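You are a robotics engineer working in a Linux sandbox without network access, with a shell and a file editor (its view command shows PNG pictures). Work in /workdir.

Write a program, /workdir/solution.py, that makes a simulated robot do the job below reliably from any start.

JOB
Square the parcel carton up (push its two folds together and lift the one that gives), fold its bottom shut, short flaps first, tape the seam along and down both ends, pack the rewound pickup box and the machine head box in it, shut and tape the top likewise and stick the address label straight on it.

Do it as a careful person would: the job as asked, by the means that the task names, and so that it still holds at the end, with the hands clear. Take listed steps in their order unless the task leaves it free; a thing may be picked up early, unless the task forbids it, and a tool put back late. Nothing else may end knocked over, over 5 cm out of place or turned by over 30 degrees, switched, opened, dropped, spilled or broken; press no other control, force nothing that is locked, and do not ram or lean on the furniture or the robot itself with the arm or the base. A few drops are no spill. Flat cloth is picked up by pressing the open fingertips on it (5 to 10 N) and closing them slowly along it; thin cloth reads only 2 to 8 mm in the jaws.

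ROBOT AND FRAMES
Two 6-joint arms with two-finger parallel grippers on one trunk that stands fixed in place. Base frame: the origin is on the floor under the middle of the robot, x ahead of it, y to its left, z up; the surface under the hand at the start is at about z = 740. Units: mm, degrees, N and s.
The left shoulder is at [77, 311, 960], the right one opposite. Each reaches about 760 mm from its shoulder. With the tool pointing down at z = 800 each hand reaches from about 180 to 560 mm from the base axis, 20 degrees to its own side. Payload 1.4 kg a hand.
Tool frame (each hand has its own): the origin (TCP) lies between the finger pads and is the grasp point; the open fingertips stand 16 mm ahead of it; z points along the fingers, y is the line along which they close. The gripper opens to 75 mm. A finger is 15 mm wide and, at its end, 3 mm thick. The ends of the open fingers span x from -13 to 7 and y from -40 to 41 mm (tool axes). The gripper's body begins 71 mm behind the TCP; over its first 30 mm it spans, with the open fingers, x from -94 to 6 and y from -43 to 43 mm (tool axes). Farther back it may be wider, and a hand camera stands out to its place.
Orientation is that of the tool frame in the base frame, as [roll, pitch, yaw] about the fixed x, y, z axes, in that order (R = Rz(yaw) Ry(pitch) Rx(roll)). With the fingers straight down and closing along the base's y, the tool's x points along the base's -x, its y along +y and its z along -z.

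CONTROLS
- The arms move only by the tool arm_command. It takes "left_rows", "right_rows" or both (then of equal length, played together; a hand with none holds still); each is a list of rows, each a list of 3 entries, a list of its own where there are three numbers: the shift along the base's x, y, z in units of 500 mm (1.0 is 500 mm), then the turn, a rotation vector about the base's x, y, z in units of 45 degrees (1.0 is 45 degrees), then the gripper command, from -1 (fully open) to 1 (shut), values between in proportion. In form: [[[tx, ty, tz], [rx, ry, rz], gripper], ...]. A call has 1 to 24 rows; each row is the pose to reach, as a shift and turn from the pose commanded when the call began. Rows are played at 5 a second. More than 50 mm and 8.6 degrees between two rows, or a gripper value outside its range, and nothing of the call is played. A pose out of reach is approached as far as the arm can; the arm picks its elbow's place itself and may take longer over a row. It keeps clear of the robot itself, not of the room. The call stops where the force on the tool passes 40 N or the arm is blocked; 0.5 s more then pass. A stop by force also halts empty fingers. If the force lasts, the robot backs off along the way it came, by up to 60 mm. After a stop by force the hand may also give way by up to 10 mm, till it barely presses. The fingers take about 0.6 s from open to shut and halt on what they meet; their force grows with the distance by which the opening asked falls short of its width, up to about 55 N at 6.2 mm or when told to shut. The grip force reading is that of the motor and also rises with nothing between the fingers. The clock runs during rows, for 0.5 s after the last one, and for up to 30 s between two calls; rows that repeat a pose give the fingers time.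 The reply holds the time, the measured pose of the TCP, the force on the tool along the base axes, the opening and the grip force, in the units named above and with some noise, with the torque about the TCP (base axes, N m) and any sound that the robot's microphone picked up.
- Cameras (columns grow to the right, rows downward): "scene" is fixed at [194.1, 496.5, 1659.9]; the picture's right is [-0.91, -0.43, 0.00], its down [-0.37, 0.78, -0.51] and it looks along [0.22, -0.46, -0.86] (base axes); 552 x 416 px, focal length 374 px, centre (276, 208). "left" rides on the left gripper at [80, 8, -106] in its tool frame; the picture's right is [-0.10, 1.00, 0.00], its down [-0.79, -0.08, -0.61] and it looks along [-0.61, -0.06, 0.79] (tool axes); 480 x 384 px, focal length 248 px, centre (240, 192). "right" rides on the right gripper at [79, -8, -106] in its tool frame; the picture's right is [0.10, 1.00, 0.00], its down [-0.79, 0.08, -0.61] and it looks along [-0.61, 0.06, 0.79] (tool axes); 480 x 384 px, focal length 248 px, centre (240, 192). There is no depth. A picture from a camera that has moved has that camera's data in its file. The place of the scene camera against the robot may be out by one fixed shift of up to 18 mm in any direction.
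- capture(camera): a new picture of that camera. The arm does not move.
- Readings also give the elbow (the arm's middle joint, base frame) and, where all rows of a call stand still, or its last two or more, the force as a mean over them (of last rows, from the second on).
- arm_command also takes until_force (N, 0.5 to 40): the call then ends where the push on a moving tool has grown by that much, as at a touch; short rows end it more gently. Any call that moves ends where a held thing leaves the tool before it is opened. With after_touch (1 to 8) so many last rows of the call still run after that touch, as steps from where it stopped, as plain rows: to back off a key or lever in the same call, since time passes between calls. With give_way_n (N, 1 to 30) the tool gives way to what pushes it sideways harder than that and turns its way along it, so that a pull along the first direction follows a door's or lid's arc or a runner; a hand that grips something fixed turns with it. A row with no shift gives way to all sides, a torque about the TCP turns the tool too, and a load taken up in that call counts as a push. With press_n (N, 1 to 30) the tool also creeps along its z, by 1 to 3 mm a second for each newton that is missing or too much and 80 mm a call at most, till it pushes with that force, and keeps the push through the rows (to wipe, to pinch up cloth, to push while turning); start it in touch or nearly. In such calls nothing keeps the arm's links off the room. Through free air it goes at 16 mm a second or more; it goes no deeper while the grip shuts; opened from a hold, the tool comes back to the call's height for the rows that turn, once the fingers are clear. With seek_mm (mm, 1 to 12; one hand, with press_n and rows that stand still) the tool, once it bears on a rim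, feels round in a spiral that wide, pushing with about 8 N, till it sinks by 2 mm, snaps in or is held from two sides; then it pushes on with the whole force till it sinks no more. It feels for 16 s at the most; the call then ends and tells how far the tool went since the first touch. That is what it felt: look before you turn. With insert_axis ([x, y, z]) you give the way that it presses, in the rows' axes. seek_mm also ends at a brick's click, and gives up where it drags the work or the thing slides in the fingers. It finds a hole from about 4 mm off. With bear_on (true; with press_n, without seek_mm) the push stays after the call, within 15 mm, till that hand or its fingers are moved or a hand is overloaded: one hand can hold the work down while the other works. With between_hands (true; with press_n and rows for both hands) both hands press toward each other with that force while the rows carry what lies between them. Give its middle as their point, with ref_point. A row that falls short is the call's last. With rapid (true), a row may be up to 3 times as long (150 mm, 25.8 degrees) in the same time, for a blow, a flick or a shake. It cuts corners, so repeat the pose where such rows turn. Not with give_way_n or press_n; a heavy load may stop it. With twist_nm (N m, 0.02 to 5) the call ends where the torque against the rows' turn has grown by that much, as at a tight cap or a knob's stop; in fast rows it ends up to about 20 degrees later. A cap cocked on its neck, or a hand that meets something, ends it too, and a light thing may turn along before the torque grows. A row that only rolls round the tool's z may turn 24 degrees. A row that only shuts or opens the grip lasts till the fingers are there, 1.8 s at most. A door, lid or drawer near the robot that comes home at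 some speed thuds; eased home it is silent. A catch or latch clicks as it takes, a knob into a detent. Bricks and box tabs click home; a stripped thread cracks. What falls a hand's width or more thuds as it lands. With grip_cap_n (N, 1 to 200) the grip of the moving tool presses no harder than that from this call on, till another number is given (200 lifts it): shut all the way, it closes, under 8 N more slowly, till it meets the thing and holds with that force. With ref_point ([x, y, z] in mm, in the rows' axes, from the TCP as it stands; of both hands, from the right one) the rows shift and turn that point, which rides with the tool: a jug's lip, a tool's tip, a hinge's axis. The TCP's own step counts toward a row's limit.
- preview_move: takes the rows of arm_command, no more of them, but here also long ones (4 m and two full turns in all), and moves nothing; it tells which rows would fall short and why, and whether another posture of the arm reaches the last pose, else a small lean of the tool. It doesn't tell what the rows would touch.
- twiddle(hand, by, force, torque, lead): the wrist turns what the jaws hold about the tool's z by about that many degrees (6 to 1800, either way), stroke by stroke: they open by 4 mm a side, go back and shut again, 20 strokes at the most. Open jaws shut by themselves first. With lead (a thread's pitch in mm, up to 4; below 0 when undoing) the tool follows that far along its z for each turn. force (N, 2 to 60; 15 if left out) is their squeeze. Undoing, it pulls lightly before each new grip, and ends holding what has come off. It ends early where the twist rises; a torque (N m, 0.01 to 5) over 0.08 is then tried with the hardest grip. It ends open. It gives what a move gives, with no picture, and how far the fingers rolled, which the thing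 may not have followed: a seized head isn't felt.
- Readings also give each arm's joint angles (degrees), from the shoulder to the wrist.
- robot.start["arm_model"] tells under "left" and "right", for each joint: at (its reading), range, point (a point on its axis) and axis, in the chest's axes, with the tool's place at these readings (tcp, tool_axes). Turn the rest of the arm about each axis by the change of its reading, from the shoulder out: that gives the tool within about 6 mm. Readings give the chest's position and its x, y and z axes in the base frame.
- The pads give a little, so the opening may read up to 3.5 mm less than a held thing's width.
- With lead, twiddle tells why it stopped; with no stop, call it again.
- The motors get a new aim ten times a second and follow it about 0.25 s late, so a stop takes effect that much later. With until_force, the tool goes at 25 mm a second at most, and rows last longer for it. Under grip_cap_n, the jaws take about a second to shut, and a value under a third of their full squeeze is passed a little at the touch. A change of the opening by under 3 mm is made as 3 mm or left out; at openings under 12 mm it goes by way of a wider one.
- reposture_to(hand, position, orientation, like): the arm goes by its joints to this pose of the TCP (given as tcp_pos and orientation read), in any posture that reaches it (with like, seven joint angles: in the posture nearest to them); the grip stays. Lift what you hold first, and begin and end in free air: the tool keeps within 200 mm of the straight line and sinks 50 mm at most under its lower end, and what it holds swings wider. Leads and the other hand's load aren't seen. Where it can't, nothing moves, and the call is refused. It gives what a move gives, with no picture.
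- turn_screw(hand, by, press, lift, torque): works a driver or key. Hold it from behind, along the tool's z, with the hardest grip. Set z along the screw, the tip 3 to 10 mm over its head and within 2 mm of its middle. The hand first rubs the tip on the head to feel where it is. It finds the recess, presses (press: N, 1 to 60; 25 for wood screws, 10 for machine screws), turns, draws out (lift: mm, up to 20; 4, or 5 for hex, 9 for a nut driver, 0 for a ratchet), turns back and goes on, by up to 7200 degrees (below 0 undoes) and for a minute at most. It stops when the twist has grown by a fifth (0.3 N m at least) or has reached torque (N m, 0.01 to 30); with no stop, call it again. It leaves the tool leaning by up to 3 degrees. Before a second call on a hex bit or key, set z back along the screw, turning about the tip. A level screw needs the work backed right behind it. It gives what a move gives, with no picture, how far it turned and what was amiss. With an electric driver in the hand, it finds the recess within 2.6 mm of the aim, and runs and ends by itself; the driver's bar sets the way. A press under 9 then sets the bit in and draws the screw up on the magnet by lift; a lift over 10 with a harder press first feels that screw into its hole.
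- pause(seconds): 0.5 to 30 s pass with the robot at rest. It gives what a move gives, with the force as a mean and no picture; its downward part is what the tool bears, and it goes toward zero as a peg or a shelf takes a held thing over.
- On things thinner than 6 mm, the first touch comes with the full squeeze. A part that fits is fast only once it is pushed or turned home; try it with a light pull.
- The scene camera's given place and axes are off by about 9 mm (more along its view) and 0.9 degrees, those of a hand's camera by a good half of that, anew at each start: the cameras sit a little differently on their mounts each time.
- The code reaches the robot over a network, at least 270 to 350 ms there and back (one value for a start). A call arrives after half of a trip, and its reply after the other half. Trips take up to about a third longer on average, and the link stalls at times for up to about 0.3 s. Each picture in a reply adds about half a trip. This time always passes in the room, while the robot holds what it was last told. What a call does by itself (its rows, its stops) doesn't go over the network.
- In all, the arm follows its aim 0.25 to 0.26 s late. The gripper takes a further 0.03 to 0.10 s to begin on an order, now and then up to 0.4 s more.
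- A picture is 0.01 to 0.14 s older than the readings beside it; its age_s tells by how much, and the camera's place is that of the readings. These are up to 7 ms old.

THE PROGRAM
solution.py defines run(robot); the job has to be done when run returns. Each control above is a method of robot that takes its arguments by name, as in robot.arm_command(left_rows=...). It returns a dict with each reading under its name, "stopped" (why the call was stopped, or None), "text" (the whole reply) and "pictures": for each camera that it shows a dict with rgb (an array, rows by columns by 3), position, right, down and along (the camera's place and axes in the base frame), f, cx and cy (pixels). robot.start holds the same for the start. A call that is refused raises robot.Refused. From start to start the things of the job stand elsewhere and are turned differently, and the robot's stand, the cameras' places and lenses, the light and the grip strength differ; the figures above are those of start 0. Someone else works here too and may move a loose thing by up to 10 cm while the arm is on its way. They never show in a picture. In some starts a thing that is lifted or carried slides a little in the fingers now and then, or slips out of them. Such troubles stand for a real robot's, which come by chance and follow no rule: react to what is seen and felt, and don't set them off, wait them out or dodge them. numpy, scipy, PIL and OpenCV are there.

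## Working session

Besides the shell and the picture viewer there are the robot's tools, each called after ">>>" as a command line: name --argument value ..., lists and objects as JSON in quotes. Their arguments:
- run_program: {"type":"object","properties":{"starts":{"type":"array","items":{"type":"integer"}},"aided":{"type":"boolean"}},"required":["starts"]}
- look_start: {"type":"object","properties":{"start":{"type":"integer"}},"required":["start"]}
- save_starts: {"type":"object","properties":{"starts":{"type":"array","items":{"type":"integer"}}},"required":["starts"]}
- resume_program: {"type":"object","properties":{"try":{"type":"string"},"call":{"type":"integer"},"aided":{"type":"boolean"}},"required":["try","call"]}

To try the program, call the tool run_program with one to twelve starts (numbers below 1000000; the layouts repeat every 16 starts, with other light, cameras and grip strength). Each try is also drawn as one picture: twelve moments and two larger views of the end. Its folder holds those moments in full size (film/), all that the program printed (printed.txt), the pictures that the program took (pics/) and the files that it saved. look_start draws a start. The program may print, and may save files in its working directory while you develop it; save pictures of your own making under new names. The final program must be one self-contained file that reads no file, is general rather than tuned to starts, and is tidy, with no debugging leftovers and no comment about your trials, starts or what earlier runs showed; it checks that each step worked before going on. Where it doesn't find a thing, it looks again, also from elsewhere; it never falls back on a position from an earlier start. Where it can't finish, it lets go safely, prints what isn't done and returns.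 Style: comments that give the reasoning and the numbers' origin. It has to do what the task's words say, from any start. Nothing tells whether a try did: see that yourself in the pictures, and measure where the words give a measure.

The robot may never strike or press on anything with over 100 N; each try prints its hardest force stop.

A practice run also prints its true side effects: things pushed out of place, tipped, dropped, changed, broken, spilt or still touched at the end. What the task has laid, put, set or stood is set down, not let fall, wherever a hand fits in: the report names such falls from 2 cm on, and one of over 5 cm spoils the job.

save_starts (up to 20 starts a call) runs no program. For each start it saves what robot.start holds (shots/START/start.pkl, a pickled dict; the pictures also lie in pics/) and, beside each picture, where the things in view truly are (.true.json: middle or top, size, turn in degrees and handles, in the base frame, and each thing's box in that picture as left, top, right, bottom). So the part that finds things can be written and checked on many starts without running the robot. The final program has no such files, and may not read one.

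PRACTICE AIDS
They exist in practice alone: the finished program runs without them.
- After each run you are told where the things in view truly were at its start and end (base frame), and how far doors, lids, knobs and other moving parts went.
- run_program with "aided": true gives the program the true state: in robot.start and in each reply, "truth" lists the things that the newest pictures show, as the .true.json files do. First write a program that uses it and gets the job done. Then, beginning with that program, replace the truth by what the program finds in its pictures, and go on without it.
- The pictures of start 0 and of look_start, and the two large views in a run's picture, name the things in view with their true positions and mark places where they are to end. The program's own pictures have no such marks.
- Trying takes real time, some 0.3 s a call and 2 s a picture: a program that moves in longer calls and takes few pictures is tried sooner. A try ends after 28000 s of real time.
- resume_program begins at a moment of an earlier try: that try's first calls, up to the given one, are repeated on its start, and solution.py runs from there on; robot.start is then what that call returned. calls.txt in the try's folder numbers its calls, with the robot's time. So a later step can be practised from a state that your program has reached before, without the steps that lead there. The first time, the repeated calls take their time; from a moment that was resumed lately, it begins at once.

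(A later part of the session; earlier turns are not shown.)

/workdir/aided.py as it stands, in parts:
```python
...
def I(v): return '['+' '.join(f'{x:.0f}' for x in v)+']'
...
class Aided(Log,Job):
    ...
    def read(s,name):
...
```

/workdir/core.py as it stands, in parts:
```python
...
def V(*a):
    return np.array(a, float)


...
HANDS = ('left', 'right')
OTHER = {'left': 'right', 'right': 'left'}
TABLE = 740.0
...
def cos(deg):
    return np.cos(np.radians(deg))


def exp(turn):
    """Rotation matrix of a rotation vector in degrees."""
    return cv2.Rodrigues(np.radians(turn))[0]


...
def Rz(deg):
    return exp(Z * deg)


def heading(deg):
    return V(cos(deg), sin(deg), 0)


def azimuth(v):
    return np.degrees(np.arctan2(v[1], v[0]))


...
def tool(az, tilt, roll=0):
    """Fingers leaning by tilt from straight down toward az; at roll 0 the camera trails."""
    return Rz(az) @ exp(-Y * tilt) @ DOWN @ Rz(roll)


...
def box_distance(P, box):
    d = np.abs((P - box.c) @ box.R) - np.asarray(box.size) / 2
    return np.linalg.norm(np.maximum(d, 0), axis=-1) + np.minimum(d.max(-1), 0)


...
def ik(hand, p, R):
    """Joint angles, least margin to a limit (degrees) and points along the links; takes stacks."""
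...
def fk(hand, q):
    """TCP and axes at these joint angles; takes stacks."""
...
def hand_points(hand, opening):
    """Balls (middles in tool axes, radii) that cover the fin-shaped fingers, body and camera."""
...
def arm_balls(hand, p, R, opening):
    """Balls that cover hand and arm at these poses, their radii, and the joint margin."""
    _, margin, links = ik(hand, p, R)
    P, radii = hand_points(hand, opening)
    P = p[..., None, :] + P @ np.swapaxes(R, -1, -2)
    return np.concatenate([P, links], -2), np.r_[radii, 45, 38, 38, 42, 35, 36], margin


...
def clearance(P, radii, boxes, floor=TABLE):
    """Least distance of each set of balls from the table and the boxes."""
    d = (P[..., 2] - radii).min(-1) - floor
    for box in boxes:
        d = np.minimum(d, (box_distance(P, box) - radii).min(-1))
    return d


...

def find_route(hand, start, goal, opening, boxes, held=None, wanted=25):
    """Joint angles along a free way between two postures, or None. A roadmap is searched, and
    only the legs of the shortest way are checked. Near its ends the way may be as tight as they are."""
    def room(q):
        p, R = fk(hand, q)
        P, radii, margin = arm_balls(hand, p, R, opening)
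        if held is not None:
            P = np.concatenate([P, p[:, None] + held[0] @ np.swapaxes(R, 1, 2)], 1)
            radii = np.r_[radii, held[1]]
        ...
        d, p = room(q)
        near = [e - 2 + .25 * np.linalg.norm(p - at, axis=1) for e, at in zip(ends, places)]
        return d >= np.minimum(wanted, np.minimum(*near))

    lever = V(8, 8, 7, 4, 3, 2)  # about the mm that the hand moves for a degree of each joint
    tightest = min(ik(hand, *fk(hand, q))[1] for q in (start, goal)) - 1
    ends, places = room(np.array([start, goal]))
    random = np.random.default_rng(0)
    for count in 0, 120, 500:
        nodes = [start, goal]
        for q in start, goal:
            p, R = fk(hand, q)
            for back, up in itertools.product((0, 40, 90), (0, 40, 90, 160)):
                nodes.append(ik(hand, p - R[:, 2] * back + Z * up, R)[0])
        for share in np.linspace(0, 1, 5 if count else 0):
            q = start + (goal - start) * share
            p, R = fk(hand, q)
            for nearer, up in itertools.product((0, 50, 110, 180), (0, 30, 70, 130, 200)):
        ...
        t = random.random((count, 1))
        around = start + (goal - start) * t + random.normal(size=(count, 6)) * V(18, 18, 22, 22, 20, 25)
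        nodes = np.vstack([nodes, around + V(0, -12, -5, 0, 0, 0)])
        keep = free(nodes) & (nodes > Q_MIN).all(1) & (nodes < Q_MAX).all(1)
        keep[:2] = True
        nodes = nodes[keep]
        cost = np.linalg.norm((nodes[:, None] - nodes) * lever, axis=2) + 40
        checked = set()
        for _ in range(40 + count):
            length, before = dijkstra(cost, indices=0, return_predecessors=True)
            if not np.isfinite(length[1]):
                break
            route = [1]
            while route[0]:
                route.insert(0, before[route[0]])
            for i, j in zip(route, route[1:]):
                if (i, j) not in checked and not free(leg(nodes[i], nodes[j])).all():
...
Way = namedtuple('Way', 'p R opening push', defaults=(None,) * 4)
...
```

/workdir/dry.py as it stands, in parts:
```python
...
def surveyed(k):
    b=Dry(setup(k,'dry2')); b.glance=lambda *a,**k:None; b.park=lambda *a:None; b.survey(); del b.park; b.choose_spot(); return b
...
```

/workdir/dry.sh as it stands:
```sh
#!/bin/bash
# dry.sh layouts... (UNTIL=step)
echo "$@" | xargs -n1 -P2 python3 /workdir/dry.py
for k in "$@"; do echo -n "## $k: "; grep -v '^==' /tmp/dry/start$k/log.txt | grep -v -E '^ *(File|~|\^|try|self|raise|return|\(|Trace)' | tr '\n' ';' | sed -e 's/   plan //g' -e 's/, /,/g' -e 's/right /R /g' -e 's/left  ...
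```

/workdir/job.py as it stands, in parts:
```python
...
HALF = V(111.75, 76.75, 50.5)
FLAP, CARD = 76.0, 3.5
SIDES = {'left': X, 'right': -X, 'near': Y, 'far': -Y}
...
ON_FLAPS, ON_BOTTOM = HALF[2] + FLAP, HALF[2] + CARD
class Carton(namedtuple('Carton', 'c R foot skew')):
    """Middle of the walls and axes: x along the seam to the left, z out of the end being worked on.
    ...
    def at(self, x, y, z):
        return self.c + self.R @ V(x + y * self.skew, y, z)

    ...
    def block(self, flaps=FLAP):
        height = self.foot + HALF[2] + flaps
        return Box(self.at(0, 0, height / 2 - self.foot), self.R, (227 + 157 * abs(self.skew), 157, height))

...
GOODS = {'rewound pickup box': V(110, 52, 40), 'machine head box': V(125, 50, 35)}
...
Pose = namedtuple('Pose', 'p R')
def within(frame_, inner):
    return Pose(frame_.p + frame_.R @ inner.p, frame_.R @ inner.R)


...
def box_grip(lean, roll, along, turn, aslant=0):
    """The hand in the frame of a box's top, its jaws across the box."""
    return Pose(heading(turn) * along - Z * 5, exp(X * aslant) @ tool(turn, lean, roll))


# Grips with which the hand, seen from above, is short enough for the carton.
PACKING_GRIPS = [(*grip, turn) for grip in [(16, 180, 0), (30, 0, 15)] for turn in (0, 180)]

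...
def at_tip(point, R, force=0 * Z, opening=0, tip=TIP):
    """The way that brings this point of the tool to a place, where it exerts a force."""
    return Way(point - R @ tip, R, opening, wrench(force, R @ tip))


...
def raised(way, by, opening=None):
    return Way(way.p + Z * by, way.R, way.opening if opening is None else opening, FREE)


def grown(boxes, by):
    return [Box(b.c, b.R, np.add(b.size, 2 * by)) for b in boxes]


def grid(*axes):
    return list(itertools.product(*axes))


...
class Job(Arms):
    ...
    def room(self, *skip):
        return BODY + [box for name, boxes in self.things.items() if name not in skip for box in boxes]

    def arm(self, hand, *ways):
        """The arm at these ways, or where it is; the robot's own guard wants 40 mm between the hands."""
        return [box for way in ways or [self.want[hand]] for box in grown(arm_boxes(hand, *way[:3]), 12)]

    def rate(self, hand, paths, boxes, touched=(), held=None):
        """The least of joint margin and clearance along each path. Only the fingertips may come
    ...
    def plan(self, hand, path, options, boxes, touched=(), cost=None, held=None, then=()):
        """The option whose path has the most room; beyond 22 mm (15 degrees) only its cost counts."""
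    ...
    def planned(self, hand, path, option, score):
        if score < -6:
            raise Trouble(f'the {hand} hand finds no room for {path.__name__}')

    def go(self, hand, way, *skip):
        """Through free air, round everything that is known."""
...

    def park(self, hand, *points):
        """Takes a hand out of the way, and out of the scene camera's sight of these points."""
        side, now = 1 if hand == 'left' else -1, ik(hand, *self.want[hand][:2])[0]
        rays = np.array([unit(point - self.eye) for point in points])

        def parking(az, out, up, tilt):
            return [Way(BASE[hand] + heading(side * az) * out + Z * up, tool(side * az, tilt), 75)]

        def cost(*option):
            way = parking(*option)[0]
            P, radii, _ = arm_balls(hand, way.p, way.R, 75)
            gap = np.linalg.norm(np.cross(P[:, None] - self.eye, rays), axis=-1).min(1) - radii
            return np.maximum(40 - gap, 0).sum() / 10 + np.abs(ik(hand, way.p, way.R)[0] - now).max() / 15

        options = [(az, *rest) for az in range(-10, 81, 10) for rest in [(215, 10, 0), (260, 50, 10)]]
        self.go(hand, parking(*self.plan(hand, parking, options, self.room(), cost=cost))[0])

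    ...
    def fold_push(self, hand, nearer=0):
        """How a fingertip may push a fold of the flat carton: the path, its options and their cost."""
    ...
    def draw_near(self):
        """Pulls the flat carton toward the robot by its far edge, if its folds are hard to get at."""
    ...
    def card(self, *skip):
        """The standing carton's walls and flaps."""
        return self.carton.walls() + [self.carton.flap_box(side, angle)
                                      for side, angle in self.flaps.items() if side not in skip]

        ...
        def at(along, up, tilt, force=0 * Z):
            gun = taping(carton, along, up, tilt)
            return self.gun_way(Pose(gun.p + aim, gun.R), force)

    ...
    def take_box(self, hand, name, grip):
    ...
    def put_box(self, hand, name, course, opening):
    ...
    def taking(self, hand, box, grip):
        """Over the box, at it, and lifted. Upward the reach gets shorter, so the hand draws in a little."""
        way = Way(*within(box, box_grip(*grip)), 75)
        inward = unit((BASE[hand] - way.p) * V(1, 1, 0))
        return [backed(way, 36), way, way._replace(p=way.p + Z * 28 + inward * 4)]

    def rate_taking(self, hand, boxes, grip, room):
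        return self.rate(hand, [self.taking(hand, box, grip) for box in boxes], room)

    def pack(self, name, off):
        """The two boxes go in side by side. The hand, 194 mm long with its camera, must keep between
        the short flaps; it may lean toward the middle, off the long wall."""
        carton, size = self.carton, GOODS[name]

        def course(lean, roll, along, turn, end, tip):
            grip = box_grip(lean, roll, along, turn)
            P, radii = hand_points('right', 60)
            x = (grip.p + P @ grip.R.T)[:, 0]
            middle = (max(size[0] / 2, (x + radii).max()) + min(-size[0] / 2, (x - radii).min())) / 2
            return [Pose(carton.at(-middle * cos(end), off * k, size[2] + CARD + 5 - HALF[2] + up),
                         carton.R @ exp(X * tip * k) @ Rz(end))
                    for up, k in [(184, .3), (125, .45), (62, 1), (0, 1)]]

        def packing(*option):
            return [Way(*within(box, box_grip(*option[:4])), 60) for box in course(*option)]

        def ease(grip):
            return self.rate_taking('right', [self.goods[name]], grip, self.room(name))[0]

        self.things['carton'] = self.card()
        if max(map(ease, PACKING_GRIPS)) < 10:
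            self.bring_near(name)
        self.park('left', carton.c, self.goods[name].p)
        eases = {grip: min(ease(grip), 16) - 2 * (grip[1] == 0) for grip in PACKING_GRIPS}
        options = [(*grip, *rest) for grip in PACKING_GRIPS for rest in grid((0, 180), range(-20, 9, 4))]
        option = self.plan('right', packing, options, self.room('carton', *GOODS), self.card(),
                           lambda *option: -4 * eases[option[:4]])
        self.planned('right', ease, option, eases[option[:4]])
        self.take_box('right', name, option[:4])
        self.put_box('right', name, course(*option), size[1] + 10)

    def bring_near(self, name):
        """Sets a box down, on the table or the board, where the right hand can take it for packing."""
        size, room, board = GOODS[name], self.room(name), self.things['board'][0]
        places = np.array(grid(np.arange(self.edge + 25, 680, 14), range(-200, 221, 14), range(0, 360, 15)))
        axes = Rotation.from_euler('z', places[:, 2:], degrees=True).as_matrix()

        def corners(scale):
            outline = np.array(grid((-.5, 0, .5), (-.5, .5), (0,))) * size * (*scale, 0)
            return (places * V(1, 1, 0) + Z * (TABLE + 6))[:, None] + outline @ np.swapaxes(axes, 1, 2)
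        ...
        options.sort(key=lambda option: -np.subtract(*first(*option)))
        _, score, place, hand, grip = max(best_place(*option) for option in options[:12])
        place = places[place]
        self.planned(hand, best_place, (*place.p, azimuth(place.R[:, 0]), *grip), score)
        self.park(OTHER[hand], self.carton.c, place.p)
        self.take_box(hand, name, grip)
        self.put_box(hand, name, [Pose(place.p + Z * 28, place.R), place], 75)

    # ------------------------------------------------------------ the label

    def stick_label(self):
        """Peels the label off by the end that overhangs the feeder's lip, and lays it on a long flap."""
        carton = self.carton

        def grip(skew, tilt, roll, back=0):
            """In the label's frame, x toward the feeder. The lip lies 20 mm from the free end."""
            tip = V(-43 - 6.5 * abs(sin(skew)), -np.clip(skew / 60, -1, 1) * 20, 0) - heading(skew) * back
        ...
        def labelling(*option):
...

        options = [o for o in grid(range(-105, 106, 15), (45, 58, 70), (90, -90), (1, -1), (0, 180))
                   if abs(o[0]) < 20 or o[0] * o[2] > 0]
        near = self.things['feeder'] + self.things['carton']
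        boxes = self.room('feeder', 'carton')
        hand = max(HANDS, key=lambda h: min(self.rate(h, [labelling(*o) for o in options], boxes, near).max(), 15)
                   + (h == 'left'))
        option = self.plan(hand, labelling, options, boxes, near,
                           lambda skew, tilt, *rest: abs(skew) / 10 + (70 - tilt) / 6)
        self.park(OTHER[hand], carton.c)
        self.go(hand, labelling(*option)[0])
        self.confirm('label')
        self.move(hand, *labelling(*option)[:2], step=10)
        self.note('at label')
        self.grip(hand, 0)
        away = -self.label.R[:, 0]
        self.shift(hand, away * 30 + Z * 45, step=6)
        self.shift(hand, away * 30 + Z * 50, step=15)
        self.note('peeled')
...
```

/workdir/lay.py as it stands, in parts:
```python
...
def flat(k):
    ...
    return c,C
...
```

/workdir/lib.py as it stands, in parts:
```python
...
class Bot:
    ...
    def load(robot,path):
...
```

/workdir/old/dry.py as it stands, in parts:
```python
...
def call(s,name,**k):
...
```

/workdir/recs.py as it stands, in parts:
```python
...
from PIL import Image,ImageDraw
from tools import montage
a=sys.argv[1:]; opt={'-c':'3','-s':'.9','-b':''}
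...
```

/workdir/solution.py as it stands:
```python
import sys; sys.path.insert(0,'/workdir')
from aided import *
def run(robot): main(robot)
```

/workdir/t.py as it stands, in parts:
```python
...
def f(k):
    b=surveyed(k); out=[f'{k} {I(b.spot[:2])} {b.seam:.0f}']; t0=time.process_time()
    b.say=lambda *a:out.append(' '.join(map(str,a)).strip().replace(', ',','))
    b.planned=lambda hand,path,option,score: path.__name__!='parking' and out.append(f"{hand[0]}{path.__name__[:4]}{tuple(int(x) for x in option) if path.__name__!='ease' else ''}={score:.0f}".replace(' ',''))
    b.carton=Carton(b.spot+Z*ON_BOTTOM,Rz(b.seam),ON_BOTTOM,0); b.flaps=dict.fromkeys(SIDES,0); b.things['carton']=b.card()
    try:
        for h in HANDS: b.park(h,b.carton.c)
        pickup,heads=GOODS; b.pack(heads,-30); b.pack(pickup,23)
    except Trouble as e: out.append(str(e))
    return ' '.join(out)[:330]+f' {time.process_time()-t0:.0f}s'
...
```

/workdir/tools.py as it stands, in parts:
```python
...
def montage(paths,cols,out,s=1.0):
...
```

```bash
cd /workdir; python3 - <<'E'
s=open('job.py').read()
s=s.replace("for grip in [(16, 180, 0), (30, 0, 15)] for turn","for grip in [(16, 180, 0), (30, 0, 15), (38, 0, 22), (45, 0, 28)] for turn")
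a=s.index("    def pack(self")
b=s.index("    # ------------------------------------------------------------ the label")
open('old/bring_near.py','w').write(s[a:b])
s=s[:a]+'''    def pack(self, name, off):
        """The two boxes go in side by side. The hand, 194 mm long with its camera, must keep between
        the short flaps; it may lean toward the middle, off the long wall."""
        carton, size = self.carton, GOODS[name]

        def course(lean, roll, along, turn, end, tip):
            grip = box_grip(lean, roll, along, turn)
            P, radii = hand_points('right', 60)
            x = (grip.p + P @ grip.R.T)[:, 0]
            low = (grip.p + P @ grip.R.T)[:, 2] - radii < 150
            middle = (max(size[0] / 2, (x + radii)[low].max()) + min(-size[0] / 2, (x - radii)[low].min())) / 2
            return [Pose(carton.at(-middle * cos(end), off * k, size[2] + CARD + 5 - HALF[2] + up),
                         carton.R @ exp(X * tip * k) @ Rz(end))
                    for up, k in [(184, .3), (125, .45), (62, 1), (0, 1)]]

        def packing(*option):
            return [Way(*within(box, box_grip(*option[:4])), 60) for box in course(*option)]

        def ease(hand, grip):
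            return max((min(self.rate_taking(hand, [self.goods[name]], (*grip, aslant), self.room(name))[0], 14)
                        - abs(aslant) / 3, aslant) for aslant in (0, -10, 10, -18, 18))

        self.things['carton'] = self.card()
        options = [(*grip, *rest) for grip in PACKING_GRIPS for rest in grid((0, 180), range(-20, 9, 4))]
        eases = {(hand, grip): ease(hand, grip) for hand, grip in grid(HANDS, PACKING_GRIPS)}
        boxes = self.room('carton', *GOODS)

        def merit(hand):
            score = self.rate(hand, [packing(*option) for option in options], boxes, self.card())
            return np.minimum(score + 6, [eases[hand, option[:4]][0] for option in options]).max()

        hand = max(HANDS, key=merit)
        self.say('merits', [round(merit(h)) for h in HANDS])
        self.park(OTHER[hand], carton.c, self.goods[name].p)
        option = self.plan(hand, packing, options, boxes, self.card(),
                           lambda *option: option[0] / 10 - 3 * eases[hand, option[:4]][0])
        score, aslant = eases[hand, option[:4]]
        self.planned(hand, ease, (aslant,), score)
        self.take_box(hand, name, (*option[:4], aslant))
        self.put_box(hand, name, course(*option), size[1] + 10)

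'''+s[b:]
open('job.py','w').write(s)
E
sed -i "s/ if path.__name__!='ease' else ''//" t.py; time python3 t.py 0 1 2 3 4 5 6 7 8 9 10 11 12 13 14 15 2>&1 | tail -20
```

```text
0 [365 -150] 120 merits [-5,-58] lpack(38,0,22,180,0,-20)=2 lease(0,)=-5 UNREACHABLE left 25 26 [-57 59 24 58 3 6] 1.0 UNREACHABLE left 0 12 [-57 59 24 58 3 6] 1.0 UNREACHABLE left 8 9 [-57 59 24 58 3 6] 1.0 merits [-5,-20] lpack(38,0,22,180,0,-20)=-1 lease(0,)=-5 UNREACHABLE left 0 20 [-55 59 26 57 3 5] 2.0 UNREACHABLE left 19  2s
1 [360 -240] 115 merits [-24,-5] rpack(38,0,22,180,0,-20)=9 rease(-10,)=-5 UNREACHABLE right 3 4 [48 86 14 41 0 15] -1.0 UNREACHABLE right 0 3 [48 86 14 41 0 15] -1.0 UNREACHABLE right 0 2 [48 85 14 43 0 15] -1.0 UNREACHABLE right 0 48 [47 81 16 45 -0 17] 0.0 merits [-28,-5] rpack(38,0,22,180,0,4)=3 rease(0,)=-5 UNREACHABLE righ 3s
2 [360 -170] 119 merits [-6,7] rpack(45,0,28,0,180,-20)=7 rease(0,)=7 merits [-6,10] rpack(30,0,15,0,180,4)=4 rease(0,)=14 5s
3 [360 -120] 122 merits [14,-3] lpack(38,0,22,0,180,-20)=9 lease(0,)=14 the left hand finds no free way 14s
4 [360 -120] 122 merits [-3,-7] lpack(38,0,22,180,0,-20)=9 lease(0,)=-5 the left hand finds no free way 13s
5 [360 -120] 122 merits [-4,-27] lpack(38,0,22,180,0,-20)=9 lease(0,)=-5 the left hand finds no free way 12s
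6 [360 -120] 122 merits [14,5] lpack(38,0,22,0,180,-20)=9 lease(0,)=14 merits [12,-36] lpack(38,0,22,0,180,8)=6 lease(0,)=14 3s
7 [360 -120] 122 merits [14,-47] lpack(38,0,22,0,180,-20)=9 lease(0,)=14 the left hand finds no free way 14s
8 [449 -120] 129 merits [3,-20] lpack(45,0,28,0,180,-20)=1 lease(-10,)=3 UNREACHABLE left 8 21 [-29 63 14 68 32 -51] 0.0 UNREACHABLE left 0 12 [-48 63 22 50 2 7] 1.0 UNREACHABLE left 8 9 [-48 63 22 50 2 7] 1.0 merits [3,-29] lpack(45,0,28,0,180,-20)=-3 lease(0,)=14 UNREACHABLE left 0 24 [-46 62 23 51 4 3] 1.0 UNREACHABLE left 25 3s
9 [465 -120] 130 merits [-1,9] rpack(45,0,28,0,180,-20)=7 rease(0,)=9 merits [-4,-16] lpack(45,0,28,0,180,-20)=-10 lease(0,)=14 UNREACHABLE left 46 47 [-48 67 14 54 3 6] 0.0 UNREACHABLE left 0 12 [-48 67 14 54 3 6] -7.0 UNREACHABLE left 8 9 [-48 67 14 54 3 6] -7.0 4s
10 [360 -120] 122 UNREACHABLE right 0 14 [39 11 83 85 0 38] 3.0 merits [-4,-115] lpack(38,0,22,180,0,-20)=9 lease(0,)=-6 the left hand finds no free way 13s
11 [360 -120] 122 merits [6,-42] lpack(30,0,15,0,180,-20)=-0 lease(0,)=13 UNREACHABLE left 46 47 [-55 63 14 73 4 6] 0.0 UNREACHABLE left 0 12 [-55 63 14 73 4 6] -0.0 UNREACHABLE left 8 9 [-55 63 14 73 4 6] -0.0 merits [12,-70] lpack(38,0,22,0,180,8)=6 lease(0,)=12 UNREACHABLE left 0 34 [-54 62 16 73 3 8] 0.0 6s
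12 [360 -250] 115 merits [-31,4] rpack(30,0,15,0,180,-20)=11 rease(-10,)=4 merits [-34,11] rpack(30,0,15,0,180,8)=5 rease(0,)=14 6s
13 [459 -120] 130 merits [1,-123] lpack(45,0,28,0,180,-20)=-4 lease(0,)=1 UNREACHABLE left 33 34 [20 66 48 85 -42 117] 1.0 UNREACHABLE left 0 4 [20 66 48 85 -42 117] 1.0 UNREACHABLE left 38 39 [-47 67 14 54 2 7] 0.0 UNREACHABLE left 0 12 [-47 67 14 54 2 7] -3.0 UNREACHABLE left 8 9 [-47 67 14 54 2 7] -3.0 merits [-4,-164] lpack( 9s
14 [360 -170] 119 merits [13,-11] lpack(45,0,28,0,180,-20)=7 lease(0,)=14 merits [11,-40] lpack(45,0,28,0,180,8)=5 lease(0,)=14 4s
15 [375 -120] 123 merits [0,-50] lpack(38,0,22,0,180,-20)=9 lease(-18,)=-3 merits [12,-11] lpack(38,0,22,0,180,8)=6 lease(0,)=14 4s
real	1m6.188s
user	1m54.631s
sys	0m0.832s
```

```bash
cd /workdir; python3 - <<'E'
s=open('core.py').read()
s=s.replace("def find_route(hand, start, goal, opening, boxes, held=None, wanted=25):","def find_route(hand, start, goal, opening, boxes, held=None):")
s=s.replace("    for count in 0, 120, 500:\n","    for count, wanted in (0, 25), (100, 25), (100, 12), (400, 12), (400, 5):\n")
s=s.replace("for _ in range(40 + count):","for _ in range(40 + count // 2):")
open('core.py','w').write(s)
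s=open('job.py').read()
a=s.index("    def rate_taking(self")
b=s.index("    # ------------------------------------------------------------ the label")
s=s[:a]+'''    def rate_taking(self, name, hand, grip, places=None):
        paths = [self.taking(hand, box, grip) for box in places or [self.goods[name]]]
        return np.minimum(self.rate(hand, paths, self.room(name, 'board'), self.things['board']), 20)

    def pack(self, name, off):
        """The two boxes go in side by side. The hand, 194 mm long with its camera, must keep between
        the short flaps; it may lean toward the middle, off the long wall."""
        carton, size = self.carton, GOODS[name]
        self.things['carton'] = self.card()
        boxes, turns = self.room('carton', *GOODS), grid((0, 180), range(-20, 9, 4))

        def course(lean, roll, along, turn, end, tip):
            grip = box_grip(lean, roll, along, turn)
            P, radii = hand_points('right', 60)
            x = (grip.p + P @ grip.R.T)[:, 0]
            middle = (max(size[0] / 2, (x + radii).max()) + min(-size[0] / 2, (x - radii).min())) / 2
            return [Pose(carton.at(-middle * cos(end), off * k, size[2] + CARD + 5 - HALF[2] + up),
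                         carton.R @ exp(X * tip * k) @ Rz(end))
                    for up, k in [(184, .3), (125, .45), (62, 1), (0, 1)]]

        def packing(*option):
            return [Way(*within(box, box_grip(*option[:4])), 60) for box in course(*option)]

        def ease(hand, grip):
            return max((self.rate_taking(name, hand, (*grip, aslant))[0] - abs(aslant) / 3, aslant)
                       for aslant in (0, -10, 10))

        room = {(hand, grip): self.rate(hand, [packing(*grip, *turn) for turn in turns], boxes, self.card()).max()
                for hand, grip in grid(HANDS, PACKING_GRIPS)}
        packers = [packer for packer in room if room[packer] > min(max(room.values()), 6) - 3]
        if max(ease(*packer)[0] for packer in packers) < 9:
            self.bring_near(name, packers)
        hand, grip = max(packers, key=lambda packer: min(ease(*packer)[0], 15) + room[packer] - packer[1][0] / 10)
        self.park(OTHER[hand], carton.c, self.goods[name].p)
        option = self.plan(hand, packing, [(*grip, *turn) for turn in turns], boxes, self.card())
        score, aslant = ease(hand, grip)
        self.planned(hand, ease, (aslant,), score)
        self.take_box(hand, name, (*grip, aslant))
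        self.put_box(hand, name, course(*option), size[1] + 10)

    def bring_near(self, name, packers):
        """Sets a box down, on the table or the board, where one of these hands and grips can take it."""
        size, board = GOODS[name], self.things['board'][0]
        places = np.random.default_rng(0).uniform((self.edge + 25, -220, 0), (680, 400, 360), (5000, 3))
        axes = Rotation.from_euler('z', places[:, 2:], degrees=True).as_matrix()

        def corners(scale):
            outline = np.array(grid((-.5, 0, .5), (-.5, .5), (0,))) * size * (*scale, 0)
            return (places * V(1, 1, 0) + Z * (TABLE + 6))[:, None] + outline @ np.swapaxes(axes, 1, 2)

        on_board = box_distance(corners((.6, .9)), board).max(1) < 0
        outside = corners((1.15, 1.8)) + Z * 14 * on_board[:, None, None]
        free = (clearance(outside, 0, self.room(name), 0) > 5) & (corners((.6, 1))[..., 0].min(1) > self.edge)
        places = [Pose(V(x, y, TABLE + size[2] + board.size[2] * up), R)
                  for (x, y, _), R, up in zip(places[free], axes[free], on_board[free])]
        then = np.max([self.rate_taking(name, *packer, places) for packer in packers], 0)
        good = np.flatnonzero(then > then.max() - 8)
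        places, then = [places[i] for i in good], then[good]

        def first(hand, grip):
            lean, _, along, _, aslant = grip
            return self.rate_taking(name, hand, grip)[0], abs(lean) / 12 + abs(along) / 10 + abs(aslant) / 3

        def best_place(hand, grip):
            score, cost = first(hand, grip)
            there = np.minimum(then, self.rate_taking(name, hand, grip[:4], places))
            merit = (min(score, there.max()) + there - cost
                     - [np.linalg.norm(box.p - self.goods[name].p) / 150 for box in places])
            return merit.max(), min(score, there[merit.argmax()]), merit.argmax(), hand, grip

        options = grid(HANDS, grid((-15, 0, 15, 28, 40, 50), (0,), (0, -25), (0, 180), (0, -12, 12)))
        options.sort(key=lambda option: -np.subtract(*first(*option)))
        _, score, place, hand, grip = max(best_place(*option) for option in options[:8])
        place = places[place]
        self.planned(hand, best_place, (*place.p, azimuth(place.R[:, 0]), *grip), score)
        self.park(OTHER[hand], self.carton.c, place.p)
        self.take_box(hand, name, grip)
        self.put_box(hand, name, [Pose(place.p + Z * 28, place.R), place], 75)

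'''+s[b:]
open('job.py','w').write(s)
E
time python3 t.py 0 1 2 3 4 5 6 7 8 9 10 11 12 13 14 15 2>&1 | tail -20
```

```text
0 [365 -150] 120 lbest(564,306,775,-168,15,0,-25,180,0)=18 lpack(45,0,28,180,0,-20)=7 lease(0,)=20 lbest(570,189,792,126,15,0,-25,180,12)=8 lpack(45,0,28,180,0,8)=5 lease(0,)=20 11s
1 [360 -240] 115 lbest(340,244,775,-128,0,0,0,180,0)=20 rpack(45,0,28,180,0,-20)=7 rease(0,)=20 lbest(494,109,792,79,15,0,0,180,0)=20 rpack(38,0,22,0,180,4)=3 rease(-10,)=17 8s
2 [360 -170] 119 lbest(307,63,775,61,-15,0,-25,0,0)=17 rpack(30,0,15,0,180,-20)=11 rease(-10,)=17 rpack(30,0,15,0,180,4)=4 rease(0,)=20 10s
3 [360 -120] 122 lpack(38,0,22,0,180,-20)=9 lease(0,)=19 the left hand finds no free way 14s
4 [360 -120] 122 lbest(522,170,787,95,0,0,0,180,0)=20 lpack(38,0,22,180,0,-20)=9 lease(0,)=20 the left hand finds no free way 16s
5 [360 -120] 122 lbest(529,197,787,141,15,0,0,180,0)=20 lpack(38,0,22,180,0,-20)=9 lease(0,)=20 the left hand finds no free way 16s
6 [360 -120] 122 lpack(38,0,22,0,180,-20)=9 lease(0,)=19 lpack(38,0,22,0,180,8)=6 lease(0,)=20 2s
7 [360 -120] 122 lpack(38,0,22,0,180,-20)=9 lease(0,)=18 the left hand finds no free way 13s
8 [449 -120] 129 lbest(415,122,775,13,40,0,0,0,-12)=-2 rpack(30,0,15,0,180,-20)=11 rease(0,)=20 lbest(443,105,780,0,40,0,0,0,0)=20 rpack(30,0,15,0,180,8)=4 rease(0,)=16 16s
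9 [465 -120] 130 rpack(30,0,15,0,180,-20)=11 rease(10,)=16 lbest(450,171,792,58,0,0,0,0,0)=20 rpack(45,0,28,0,180,4)=3 rease(0,)=20 7s
10 [360 -120] 122 UNREACHABLE right 0 14 [39 11 83 85 0 38] 3.0 lbest(544,338,787,-165,15,0,0,180,0)=20 lpack(38,0,22,180,0,-20)=9 lease(0,)=20 the left hand finds no free way 19s
11 [360 -120] 122 lbest(408,298,787,59,0,0,0,0,0)=20 lpack(38,0,22,0,180,-20)=9 lease(0,)=20 the left hand finds no free way 18s
12 [360 -250] 115 rpack(30,0,15,0,180,-20)=11 rease(-10,)=9 rpack(30,0,15,0,180,8)=5 rease(0,)=20 10s
13 [459 -120] 130 lbest(412,130,775,-141,15,0,0,180,0)=20 rpack(30,0,15,180,0,-20)=11 rease(0,)=20 lbest(412,130,780,-141,15,0,0,180,12)=20 rpack(30,0,15,180,0,8)=5 rease(0,)=20 14s
14 [360 -170] 119 lpack(45,0,28,0,180,-20)=7 lease(0,)=15 lpack(45,0,28,0,180,8)=5 lease(0,)=20 3s
15 [375 -120] 123 lbest(400,214,775,-102,0,0,0,0,-12)=16 lpack(38,0,22,0,180,-20)=9 lease(0,)=20 lpack(38,0,22,0,180,8)=6 lease(0,)=20 11s
real	1m48.848s
user	3m7.350s
sys	0m1.218s
```

```bash
cd /workdir; cat > t6.py <<'E'
from dry import *
import job
k=int(sys.argv[1]); b=surveyed(k); b.say=print
b.carton=Carton(b.spot+Z*ON_BOTTOM,Rz(b.seam),ON_BOTTOM,0); b.flaps=dict.fromkeys(SIDES,0); b.things['carton']=b.card()
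fr=job.find_route
def dbg(hand,a,g,op,boxes,held=None):
    r=fr(hand,a,g,op,boxes,held)
    if r is None:
        print(I(a),I(g))
        p,R=fk(hand,g)
        for d in range(0,300,30):
            pp=p-heading(g[0])*d; P,rad,m=arm_balls(hand,pp,R,op); H=pp+held[0]@R.T
            print(d,I(ik(hand,pp,R)[0]),round(m),[ (i,round(x)) for i,x in enumerate(clearance(P,rad,[B],0) for B in boxes) if x<25],[ (i,round(x)) for i,x in enumerate(clearance(H,0,[B],0) for B in boxes) if x<25])
        print([(n,len(v)) for n,v in b.things.items()])
    return r
job.find_route=dbg
for h in HANDS: b.park(h,b.carton.c)
pickup,heads=GOODS; b.pack(heads,-30); b.pack(pickup,23)
E
python3 t6.py 3 2>&1 | grep -v '^ *\(File\|~\|\^\)' | head -30
```

```text
   plan left packing (38, 0, 22, 0, 180, -20) 9
[-15 25 121 -1 15 -21] [-55 45 51 46 3 6]
0 [-55 45 51 46 3 6] 13 [(20, 23), (21, -6), (22, -21), (23, -5), (24, 17), (28, 17), (29, 14)] [(9, 20)]
30 [-55 36 66 40 3 6] 27 [(20, 24), (21, -8), (22, -14), (23, 5)] []
60 [-55 28 78 35 3 6] 40 [(21, 17), (22, 10)] [(8, 23)]
90 [-55 21 88 32 3 6] 53 [] [(8, 17)]
120 [-55 15 97 30 3 6] 58 [] []
150 [-55 8 105 29 3 6] 59 [] []
180 [-55 2 112 28 3 6] 60 [] []
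210 [-55 -5 118 28 3 6] 57 [] [(8, 17)]
240 [-55 -12 124 29 3 6] 51 [] []
270 [-55 -19 129 31 3 6] 46 [] []
[('carton', 8), ('gun', 3), ('rewound pickup box', 1), ('feeder', 1), ('board', 1), ('leaflet', 1), ('cloth', 1)]
Traceback (most recent call last):
job.Trouble: the left hand finds no free way
```

```bash
cd /workdir; python3 - <<'E'
s=open('job.py').read()
s=s.replace('''    def park(self, hand, *points):
        """Takes a hand out of the way, and out of the scene camera's sight of these points."""''','''    def park(self, hand, *points, ways=()):
        """Takes a hand out of the scene camera's sight of these points, and off these ways of the other one."""''')
s=s.replace("self.go(hand, parking(*self.plan(hand, parking, options, self.room(), cost=cost))[0])",
"""boxes = self.room() + grown(self.arm(OTHER[hand], *ways), 25)
        self.go(hand, parking(*self.plan(hand, parking, options, boxes, cost=cost))[0])""")
s=s.replace('''        self.park(OTHER[hand], carton.c, self.goods[name].p)
        option = self.plan(hand, packing, [(*grip, *turn) for turn in turns], boxes, self.card())
        score, aslant = ease(hand, grip)
        self.planned(hand, ease, (aslant,), score)
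''','''        option = self.plan(hand, packing, [(*grip, *turn) for turn in turns], boxes, self.card(), alone=True)
        score, aslant = ease(hand, grip)
        self.planned(hand, ease, (aslant,), score)
        self.park(OTHER[hand], carton.c, self.goods[name].p,
                  ways=packing(*option)[:1] + self.taking(hand, self.goods[name], grip))
''').replace(", alone=True","")
s=s.replace("self.park(OTHER[hand], self.carton.c, place.p)","self.park(OTHER[hand], self.goods[name].p, place.p, ways=self.taking(hand, place, grip))")
s=s.replace("        self.park(OTHER[hand], carton.c)\n        self.go(hand, labelling","        self.park(OTHER[hand], carton.c, self.label.p, ways=labelling(*option)[2:4])\n        self.go(hand, labelling")
open('job.py','w').write(s)
E
time python3 t.py 3 4 5 7 10 11 2>&1 | tail -20; time SC=6 W=500 ./dry.sh 0 1 8 9 13 4
```

```text
3 [360 -120] 122 lpack(38,0,22,0,180,-20)=9 lease(0,)=19 lpack(38,0,22,0,180,8)=6 lease(0,)=20 3s
4 [360 -120] 122 lbest(522,170,787,95,0,0,0,180,0)=20 lpack(38,0,22,180,0,-20)=9 lease(0,)=20 rpack(30,0,15,0,180,4)=4 rease(-10,)=17 11s
5 [360 -120] 122 lbest(529,197,787,141,15,0,0,180,0)=20 lpack(38,0,22,180,0,-20)=9 lease(0,)=20 lbest(509,97,792,-159,15,0,0,180,0)=20 lpack(38,0,22,180,0,8)=6 lease(0,)=20 12s
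7 [360 -120] 122 lpack(38,0,22,0,180,-20)=9 lease(0,)=18 lpack(38,0,22,0,180,8)=6 lease(0,)=20 2s
10 [360 -120] 122 UNREACHABLE right 0 14 [39 11 83 85 0 38] 3.0 lbest(544,338,787,-165,15,0,0,180,0)=20 lpack(38,0,22,180,0,-20)=9 lease(0,)=20 lbest(572,300,792,122,15,0,0,180,12)=19 lpack(38,0,22,180,0,8)=6 lease(0,)=20 12s
11 [360 -120] 122 lbest(408,298,787,59,0,0,0,0,0)=20 lpack(38,0,22,0,180,-20)=9 lease(0,)=20 lpack(38,0,22,0,180,8)=6 lease(0,)=12 7s
failed in find5
failed in find5
## 0:    drawn to [459 -122 740];L packing (45,0,28,180,0,8) 5;R labelling (-105,70,-90,-1,0) -2;U;U;

## 1: R packing (38,0,22,0,180,4) 3;L labelling (0,45,90,1,180) -21;U;U;U;U;U;U;

## 8:    drawn to [470 -217 740];U;U;U;U;U;U;U;U;U;U;U;U;L best_place (415,122,775,13,40,0,0,0,-12) -2;R packing (38,0,22,0,180,4) 3;U;U;U;U;U;U;

## 9: U;U;U;U;U;U;U;U;U;l last):;    for h in HANDS: s.park(h,s.carton.c,*[s.carton.at(x,y,50) for x in(-100,100) for y in(-70,70)]);job.Trouble: the R hand finds no free way;;

## 13:    drawn to [452 -21 740];U;U;U;U;l last):;    for h in HANDS: s.park(h,s.carton.c,*[s.carton.at(x,y,50) for x in(-100,100) for y in(-70,70)]);job.Trouble: the R hand finds no free way;;

## 4: R pushing (6,6,90,-10) -2;U;U;U;U;U;U;U;U;R packing (30,0,15,0,180,4) 4;

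real	0m29.244s
user	0m46.245s
sys	0m1.256s

real	2m48.246s
user	4m3.590s
sys	0m6.464s
```

```bash
cd /workdir; for k in 8 9 13 4; do echo "## $k"; awk '/^==/{s=$2} /UNREACH/{print s,$0}' /tmp/dry/start$k/log.txt | awk '{if($1!=p)print; p=$1}'; done; grep -B3 -A12 Traceback /tmp/dry/start9/log.txt | head -5; tail -8 /tmp/dry/start9/log.txt
```

```text
## 8
turn   UNREACHABLE right 37 38 [-38 78 14 80 5 -33] 0.0
stand2   UNREACHABLE right 2 3 [39 77 28 59 -15 -90] 2.0
gun3   UNREACHABLE right 13 14 [-37 81 14 77 5 -32] 0.0
find7   UNREACHABLE right 0 40 [-37 76 16 80 5 -32] 0.0
## 9
turn   UNREACHABLE right 34 35 [-31 78 14 80 4 -26] 0.0
stand2   UNREACHABLE right 2 3 [34 88 14 55 3 -96] -2.0
## 13
stand2   UNREACHABLE right 2 3 [34 84 22 50 2 -95] 1.0
## 4
square   UNREACHABLE right 29 30 [-8 73 30 84 4 -21] 3.0
find1   UNREACHABLE right 0 36 [14 63 16 106 6 2] -18.0
                    ~~~~~~^^^^^^^^^^^^^^^^^^^^^^^^^^^^^^^^^^^^^^^^^^^^^^^^^^^^^^^^^^^^^^^^^^^^^^^^^
  File "/workdir/job.py", line 226, in park
    self.go(hand, parking(*self.plan(hand, parking, options, boxes, cost=cost))[0])
    ~~~~~~~^^^^^^^^^^^^^^^^^^^^^^^^^^^^^^^^^^^^^^^^^^^^^^^^^^^^^^^^^^^^^^^^^^^^^^^^
  File "/workdir/job.py", line 193, in go
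    raise Trouble(f'the {hand} hand finds no free way')
job.Trouble: the right hand finds no free way
```

```bash
cd /workdir; cat > t7.py <<'E'
from dry import *
for k in range(16):
    b=surveyed(k); o=[f'{k} e{b.edge} flat{I(b.flat.p[:2])} {azimuth(b.flat.R[:,0]):.0f} gun{I(within(b.gun,CARRYING).p[:2])}/{azimuth(b.gun.R[:,0]):.0f}']
    b.say=lambda *a:None; b.go=lambda *a:None; b.move=lambda *a,**k:None
    if b.draw_near(): o.append(f'->{I(b.flat.p[:2])}')
    for hand in HANDS:
        path,options,cost=b.fold_push(hand); b.planned=lambda h,p,op,sc:o.append(f'{h[0]}{tuple(map(int,op))}={sc:.0f}'); b.plan(hand,path,options,b.room('carton'),cost=cost)
    print(*o)
E
python3 t7.py
```

```text
0 e273 flat[520 -142] -108 gun[458 -546]/0 ->[459 -122] l(6, -6, -90, -30)=14 r(36, 0, 90, -10)=40
1 e213 flat[400 -219] -83 gun[362 -619]/-5 l(12, -6, -90, 30)=19 r(6, 0, 90, 10)=26
2 e200 flat[431 -222] -125 gun[349 -622]/-5 ->[399 -199] l(18, -18, -90, -30)=26 r(36, 12, 90, 30)=31
3 e193 flat[375 -42] -99 gun[363 -440]/-22 l(30, 0, -90, 30)=25 r(24, 0, 90, -10)=26
4 e253 flat[458 -96] -78 gun[369 -428]/-7 l(12, 0, -90, -10)=27 r(6, 6, 90, -10)=-2
5 e257 flat[462 -134] -86 gun[406 -535]/-5 l(12, 0, -90, -10)=26 r(6, 0, 90, -10)=24
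6 e177 flat[381 -53] -95 gun[326 -454]/-5 l(30, 0, -90, 10)=28 r(6, 0, 90, -10)=25
7 e263 flat[463 -60] -76 gun[412 -461]/-5 l(36, 0, -90, -10)=41 r(6, -6, 90, -10)=26
8 e357 flat[553 -251] -112 gun[506 -652]/-5 ->[470 -217] l(36, -18, -90, -30)=24 r(36, 0, 90, -10)=40
9 e373 flat[550 -177] -94 gun[522 -578]/-5 l(24, -18, -90, -30)=22 r(24, -12, 90, -30)=22
10 e200 flat[404 -72] -86 gun[349 -473]/-5 l(6, 0, -90, 10)=20 r(6, 0, 90, 10)=26
11 e243 flat[462 -127] -110 gun[392 -528]/-5 l(6, -12, -90, -10)=9 r(36, 0, 90, -30)=26
12 e193 flat[388 -240] -90 gun[358 -647]/0 l(12, -6, -90, -30)=23 r(6, 0, 90, 10)=26
13 e367 flat[492 -21] -90 gun[516 -422]/-5 ->[452 -21] l(6, -18, -90, -30)=21 r(30, 0, 90, -10)=29
14 e257 flat[409 -158] -106 gun[406 -559]/-5 l(6, -12, -90, 10)=15 r(30, 0, 90, -10)=26
15 e283 flat[468 -90] -68 gun[432 -491]/-5 l(36, 0, -90, -30)=35 r(6, -12, 90, -30)=24
```

```bash
cd /workdir; cat > t8.py <<'E'
from dry import *
for k in map(int,sys.argv[1:]):
    b=surveyed(k); b.carton=carton=Carton(b.spot+Z*ON_BOTTOM,Rz(b.seam),ON_BOTTOM,0); b.things['carton']=[carton.block(CARD)]
    for n in GOODS: del b.things[n]
    def grip(skew, tilt, roll, back=0):
        tip = V(-43 - 6.5 * abs(sin(skew)), -np.clip(skew / 60, -1, 1) * 20, 0) - heading(skew) * back
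        return Pose(*at_tip(tip, tool(skew, tilt, roll))[:2])
    near=b.things['feeder']+b.things['carton']; boxes=b.room('feeder','carton')
    print('##',k)
    for h in HANDS:
      for roll in 90,-90:
        o=[]
        for skew in range(-120,121,15):
            r=[]
            for tilt in 45,58,70:
                take=Way(*within(b.label,grip(skew,tilt,roll)),30)
                a=b.rate(h,[[Way(*within(b.label,grip(skew,tilt,roll,45)),30),take,raised(take,70)]],boxes,near)[0]
                L=[Way(*within(Pose(carton.top(0,f*31),carton.R@Rz(t)),grip(skew,tilt,roll)),30) for f in(1,-1) for t in(0,180)]
                c=b.rate(h,[[raised(l,70),raised(l,18)] for l in L],boxes,near).max(); r.append((min(a,c),a,c))
            _,a,c=max(r)
            if a>-5: o.append(f'{skew}:{a:.0f}/{c:.0f}')
        print(h,roll,*o)
E
python3 t8.py 0 1 5 12
```

```text
## 0
left 90 120:-4/-46
left -90 90:22/-35 105:27/-43 120:10/-13
right 90 -120:23/22 -105:21/15 -90:16/12
right -90 -120:14/39 -105:8/-1
## 1
left 90 90:7/-82
left -90 30:16/15 45:27/10 60:27/-21 75:38/-76 90:22/-43 105:27/-57
right 90 -120:23/23 -105:13/12
right -90
## 5
left 90 -120:11/-5
left -90 105:27/-41 120:10/5
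right 90 -120:11/16 -105:14/34 -90:16/39 -75:30/39 -60:24/27
right -90 -120:22/39 -105:23/39 -90:16/34 -75:-2/17
## 12
left 90 -105:27/-81 -90:24/-56
left -90 105:-5/-63
right 90 -120:-2/-7 -105:14/13 -90:31/39 -75:34/42 -60:41/40 -45:55/39 -30:57/23 -15:15/3
right -90 -120:22/30 -105:23/23 -90:30/14 -75:26/-16 -60:15/-31 -45:5/-20
```

```bash
cd /workdir; grep -h labelling runs/07*/log.txt; python3 recs.py 075 | tr ' ' '\n' | tail -40 | tr '\n' ' '; echo; python3 recs.py 068 | cut -c1-300; python3 -c "
import json;T=json.load(open('known/3.json'))
for n in T:
    if 'label' in n or 'board' in n or 'cloth' in n or 'gun' in n: print(n,{k:v for k,v in T[n].items() if k not in('name','box')})
print(list(T))"
```

```text
   plan left labelling (0, 58, -90, -1, 180) 20
571s:align 573l:align 574s:align 576l:align 577s:align 579l:align 580s:align 582l:align 583s:align 585l:align 586s:align 588l:align 589s:align 596s:taped 603s:gun put 606s:confirm gun 607l:confirm gun 608r:confirm gun 612s:gun taken 618s:gun put 623s:find 627r:find 635s:confirm label 636l:confirm label 637r:confirm label 639s:at label 643s:peeled 645s:over 647s:laid 651s:released 
address label {'centre': [602.0, 283.0, 827.0], 'size': [76.0, 114.0, 0.0], 'yaw': -80.0, 'tilt': 0, 'foot_top_z': [826.0, 828.0]}
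olive work board {'centre': [536.0, 271.0, 746.0], 'size': [200.0, 320.0, 12.0], 'yaw': -80.0, 'tilt': 0, 'foot_top_z': [740.0, 752.0]}
label feeder {'centre': [628.0, 288.0, 789.0], 'size': [120.0, 118.0, 75.0], 'yaw': -80.0, 'tilt': 0, 'foot_top_z': [752.0, 827.0]}
red tape gun {'centre': [434.0, -450.0, 769.0], 'size': [307.0, 125.0, 58.0], 'yaw': -22.0, 'tilt': 0, 'foot_top_z': [740.0, 798.0], 'handles': [[341.0, -431.0, 769.0]]}
polishing cloth {'centre': [447.0, -730.0, 758.0], 'corners': [[352.0, -746.0, 763.0], [505.0, -805.0, 767.0], [549.0, -719.0, 758.0], [471.0, -624.0, 741.0]], 'top_z': 802.0, 'own_corners': [[380.0, -666.0, 741.0], [352.0, -746.0, 763.0], [502.0, -726.0, 741.0], [471.0, -624.0, 741.0]], 'lies_open': 0.25}
['parcel carton', 'rewound pickup box', 'parcel carton inside', 'machine head box', 'address label', 'parcel carton front bottom flap', 'parcel carton left bottom flap', 'parcel carton left wall', 'parcel carton back bottom flap', 'parcel carton back wall', 'parcel carton front top flap', 'parcel carton left top flap', 'parcel carton back top flap', 'olive work board', 'label feeder', 'red tape gun', 'parcel carton right top flap', 'parcel carton right wall', 'polishing cloth', 'parcel carton right bottom flap']Traceback (most recent call last):
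  File "/workdir/recs.py", line 10, in <module>
    print(' '.join(f"{d['n']}{d['cam'][0]}:{d['tag']}" for d in (pickle.load(open(f,'rb')) for f in sorted(glob.glob(f'runs/{a[0]}*/rec/*.pkl'))))); sys.exit()
          ~~~~~~~~^^^^^^^^^^^^^^^^^^^^^^^^^^^^^^^^^^^^^^^^^^^^^^^^^^^^^^^^^^^^^^^^^^^^^^^^^^^^^^^^^^^^^^^^^^^^^^^^^^^^^^^^^^^^^^^^^^^^^^^^^^^^^^^^
  File "/workdir/recs.py", line 10, in <genexpr>
    print(' '.join(f"{d['n']}{d['cam'][0]}:{d['tag']}" for d in (pickle.load(open(f,'rb')) for f in sorted(glob.glob(f'runs/{a[0]}*/rec/*.pkl'))))); sys.exit()
                                                                ^^^^^^^^^^^^^^^^^^^^^^^^^^^^^^^^^^^^^^^^^^^^^^^^^^^^^^^^^^^^^^^^^^^^^^^^^^^^^^^^^
  File "/workdir/recs.py", line 10, in <genexpr>
    print(' '.join(f"{d['n']}{d['cam'][0]}:{d['tag']}" for d in (pickle.load(open(f,'rb')) for f in sorted(glob.glob(f'runs/{a[0]}*/rec/*.pkl'))))); sys.exit()
                                                                 ~~~~~~~~~~~^^^^^^^^^^^^^^
TypeError: Carton.__new__() missing 1 required positional argument: 'skew'
```

```bash
cd /workdir; sed -i 's/^from tools import montage/from tools import montage\nimport job; job.Carton.__new__.__defaults__=(0.,)/' recs.py; python3 recs.py 068 | cut -c1-300; ls shots/5/pics shots/1/pics; python3 - <<'E'
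from tools import *
import pickle,job,glob
job.Carton.__new__.__defaults__=(0.,)
from PIL import Image
a=[Image.fromarray(pickle.load(open(f'runs/075_start3/rec/{n:04d}.pkl','rb'))['pic']['rgb']) for n in (636,)]
for k in (5,1,0):
    a.append(Image.open(f'shots/{k}/pics/000_left.png').convert('RGB'))
montage(a,2,'v/a.png',1)
E
```

```text
83s:confirm gun 84l:confirm gun 85r:confirm gun 89s:gun taken 95s:gun put 100s:find 104s:confirm carton 105l:confirm carton 106r:confirm carton 110s:holding 115s:folded left 123s:corner 130s:folded right 135s:flattened 139s:latched 144s:folded near 154s:folded far 158s:shut 161s:confirm gun 162l:con
shots/1/pics:
000_left.json
000_left.png
000_left.true.json
000_right.json
000_right.png
000_right.true.json
000_scene.json
000_scene.png
000_scene.true.json

shots/5/pics:
000_left.json
000_left.png
000_left.true.json
000_right.json
000_right.png
000_right.true.json
000_scene.json
000_scene.png
000_scene.true.json
```

View /workdir/v/a.png

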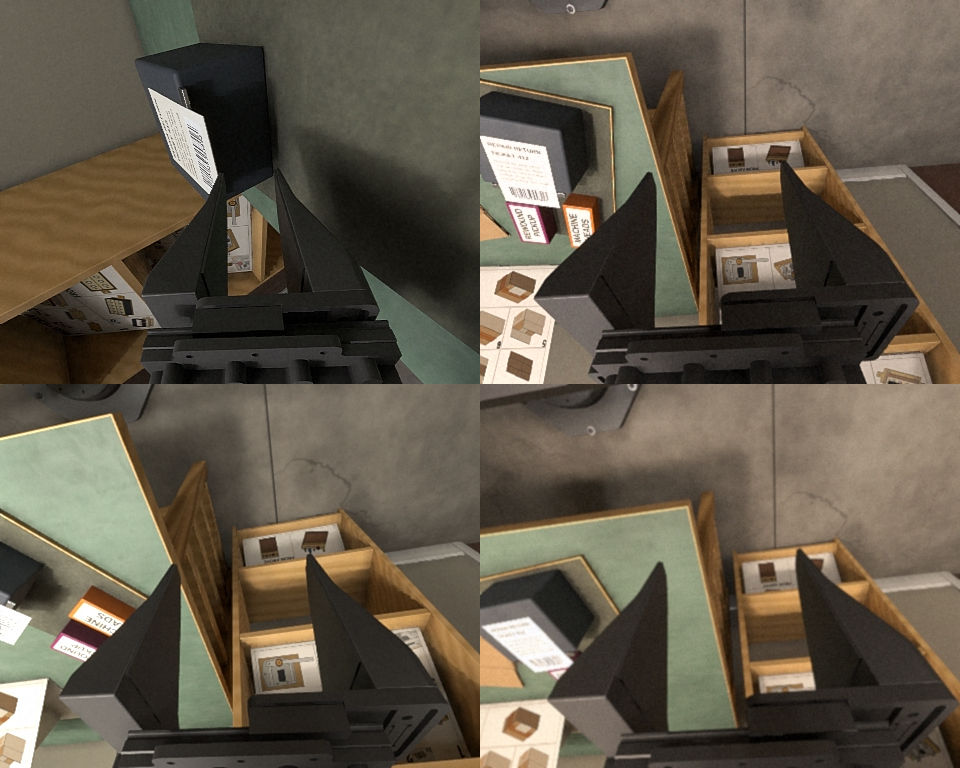

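```bash
cd /workdir; sed -i "s/near=b.things\['feeder'\]+b.things\['carton'\]; boxes=b.room('feeder','carton')/near=b.things['carton']; boxes=b.room('carton')/; s/if a>-5:/if a>0:/" t8.py; python3 t8.py 0 1 5 12 10 8
```

```text
## 0
left 90
left -90 90:9/-35 105:3/-43
right 90 -105:3/33 -90:8/12
right -90
## 1
left 90
left -90 30:12/15 45:15/10 60:13/-21 75:13/-76 90:9/-43 105:3/-57
right 90 -105:3/30
right -90
## 5
left 90
left -90 105:3/-41
right 90 -105:3/34 -90:10/39 -75:13/39 -60:15/27
right -90
## 12
left 90 -105:3/-81 -90:9/-56
left -90
right 90 -105:3/30 -90:10/39 -75:13/42 -60:15/27 -45:15/25 -30:12/23 -15:12/3
right -90 -75:5/-16 -60:12/-31 -45:5/-20
## 10
left 90
left -90 75:12/-56 90:9/-32 105:3/-41
right 90
right -90
## 8
left 90 -75:12/-47 -60:13/-57 -45:15/-7 -30:16/12 -15:14/25 0:3/12
left -90 -60:12/16 -45:15/25 -30:14/25 -15:14/25 0:4/12
right 90
right -90
```

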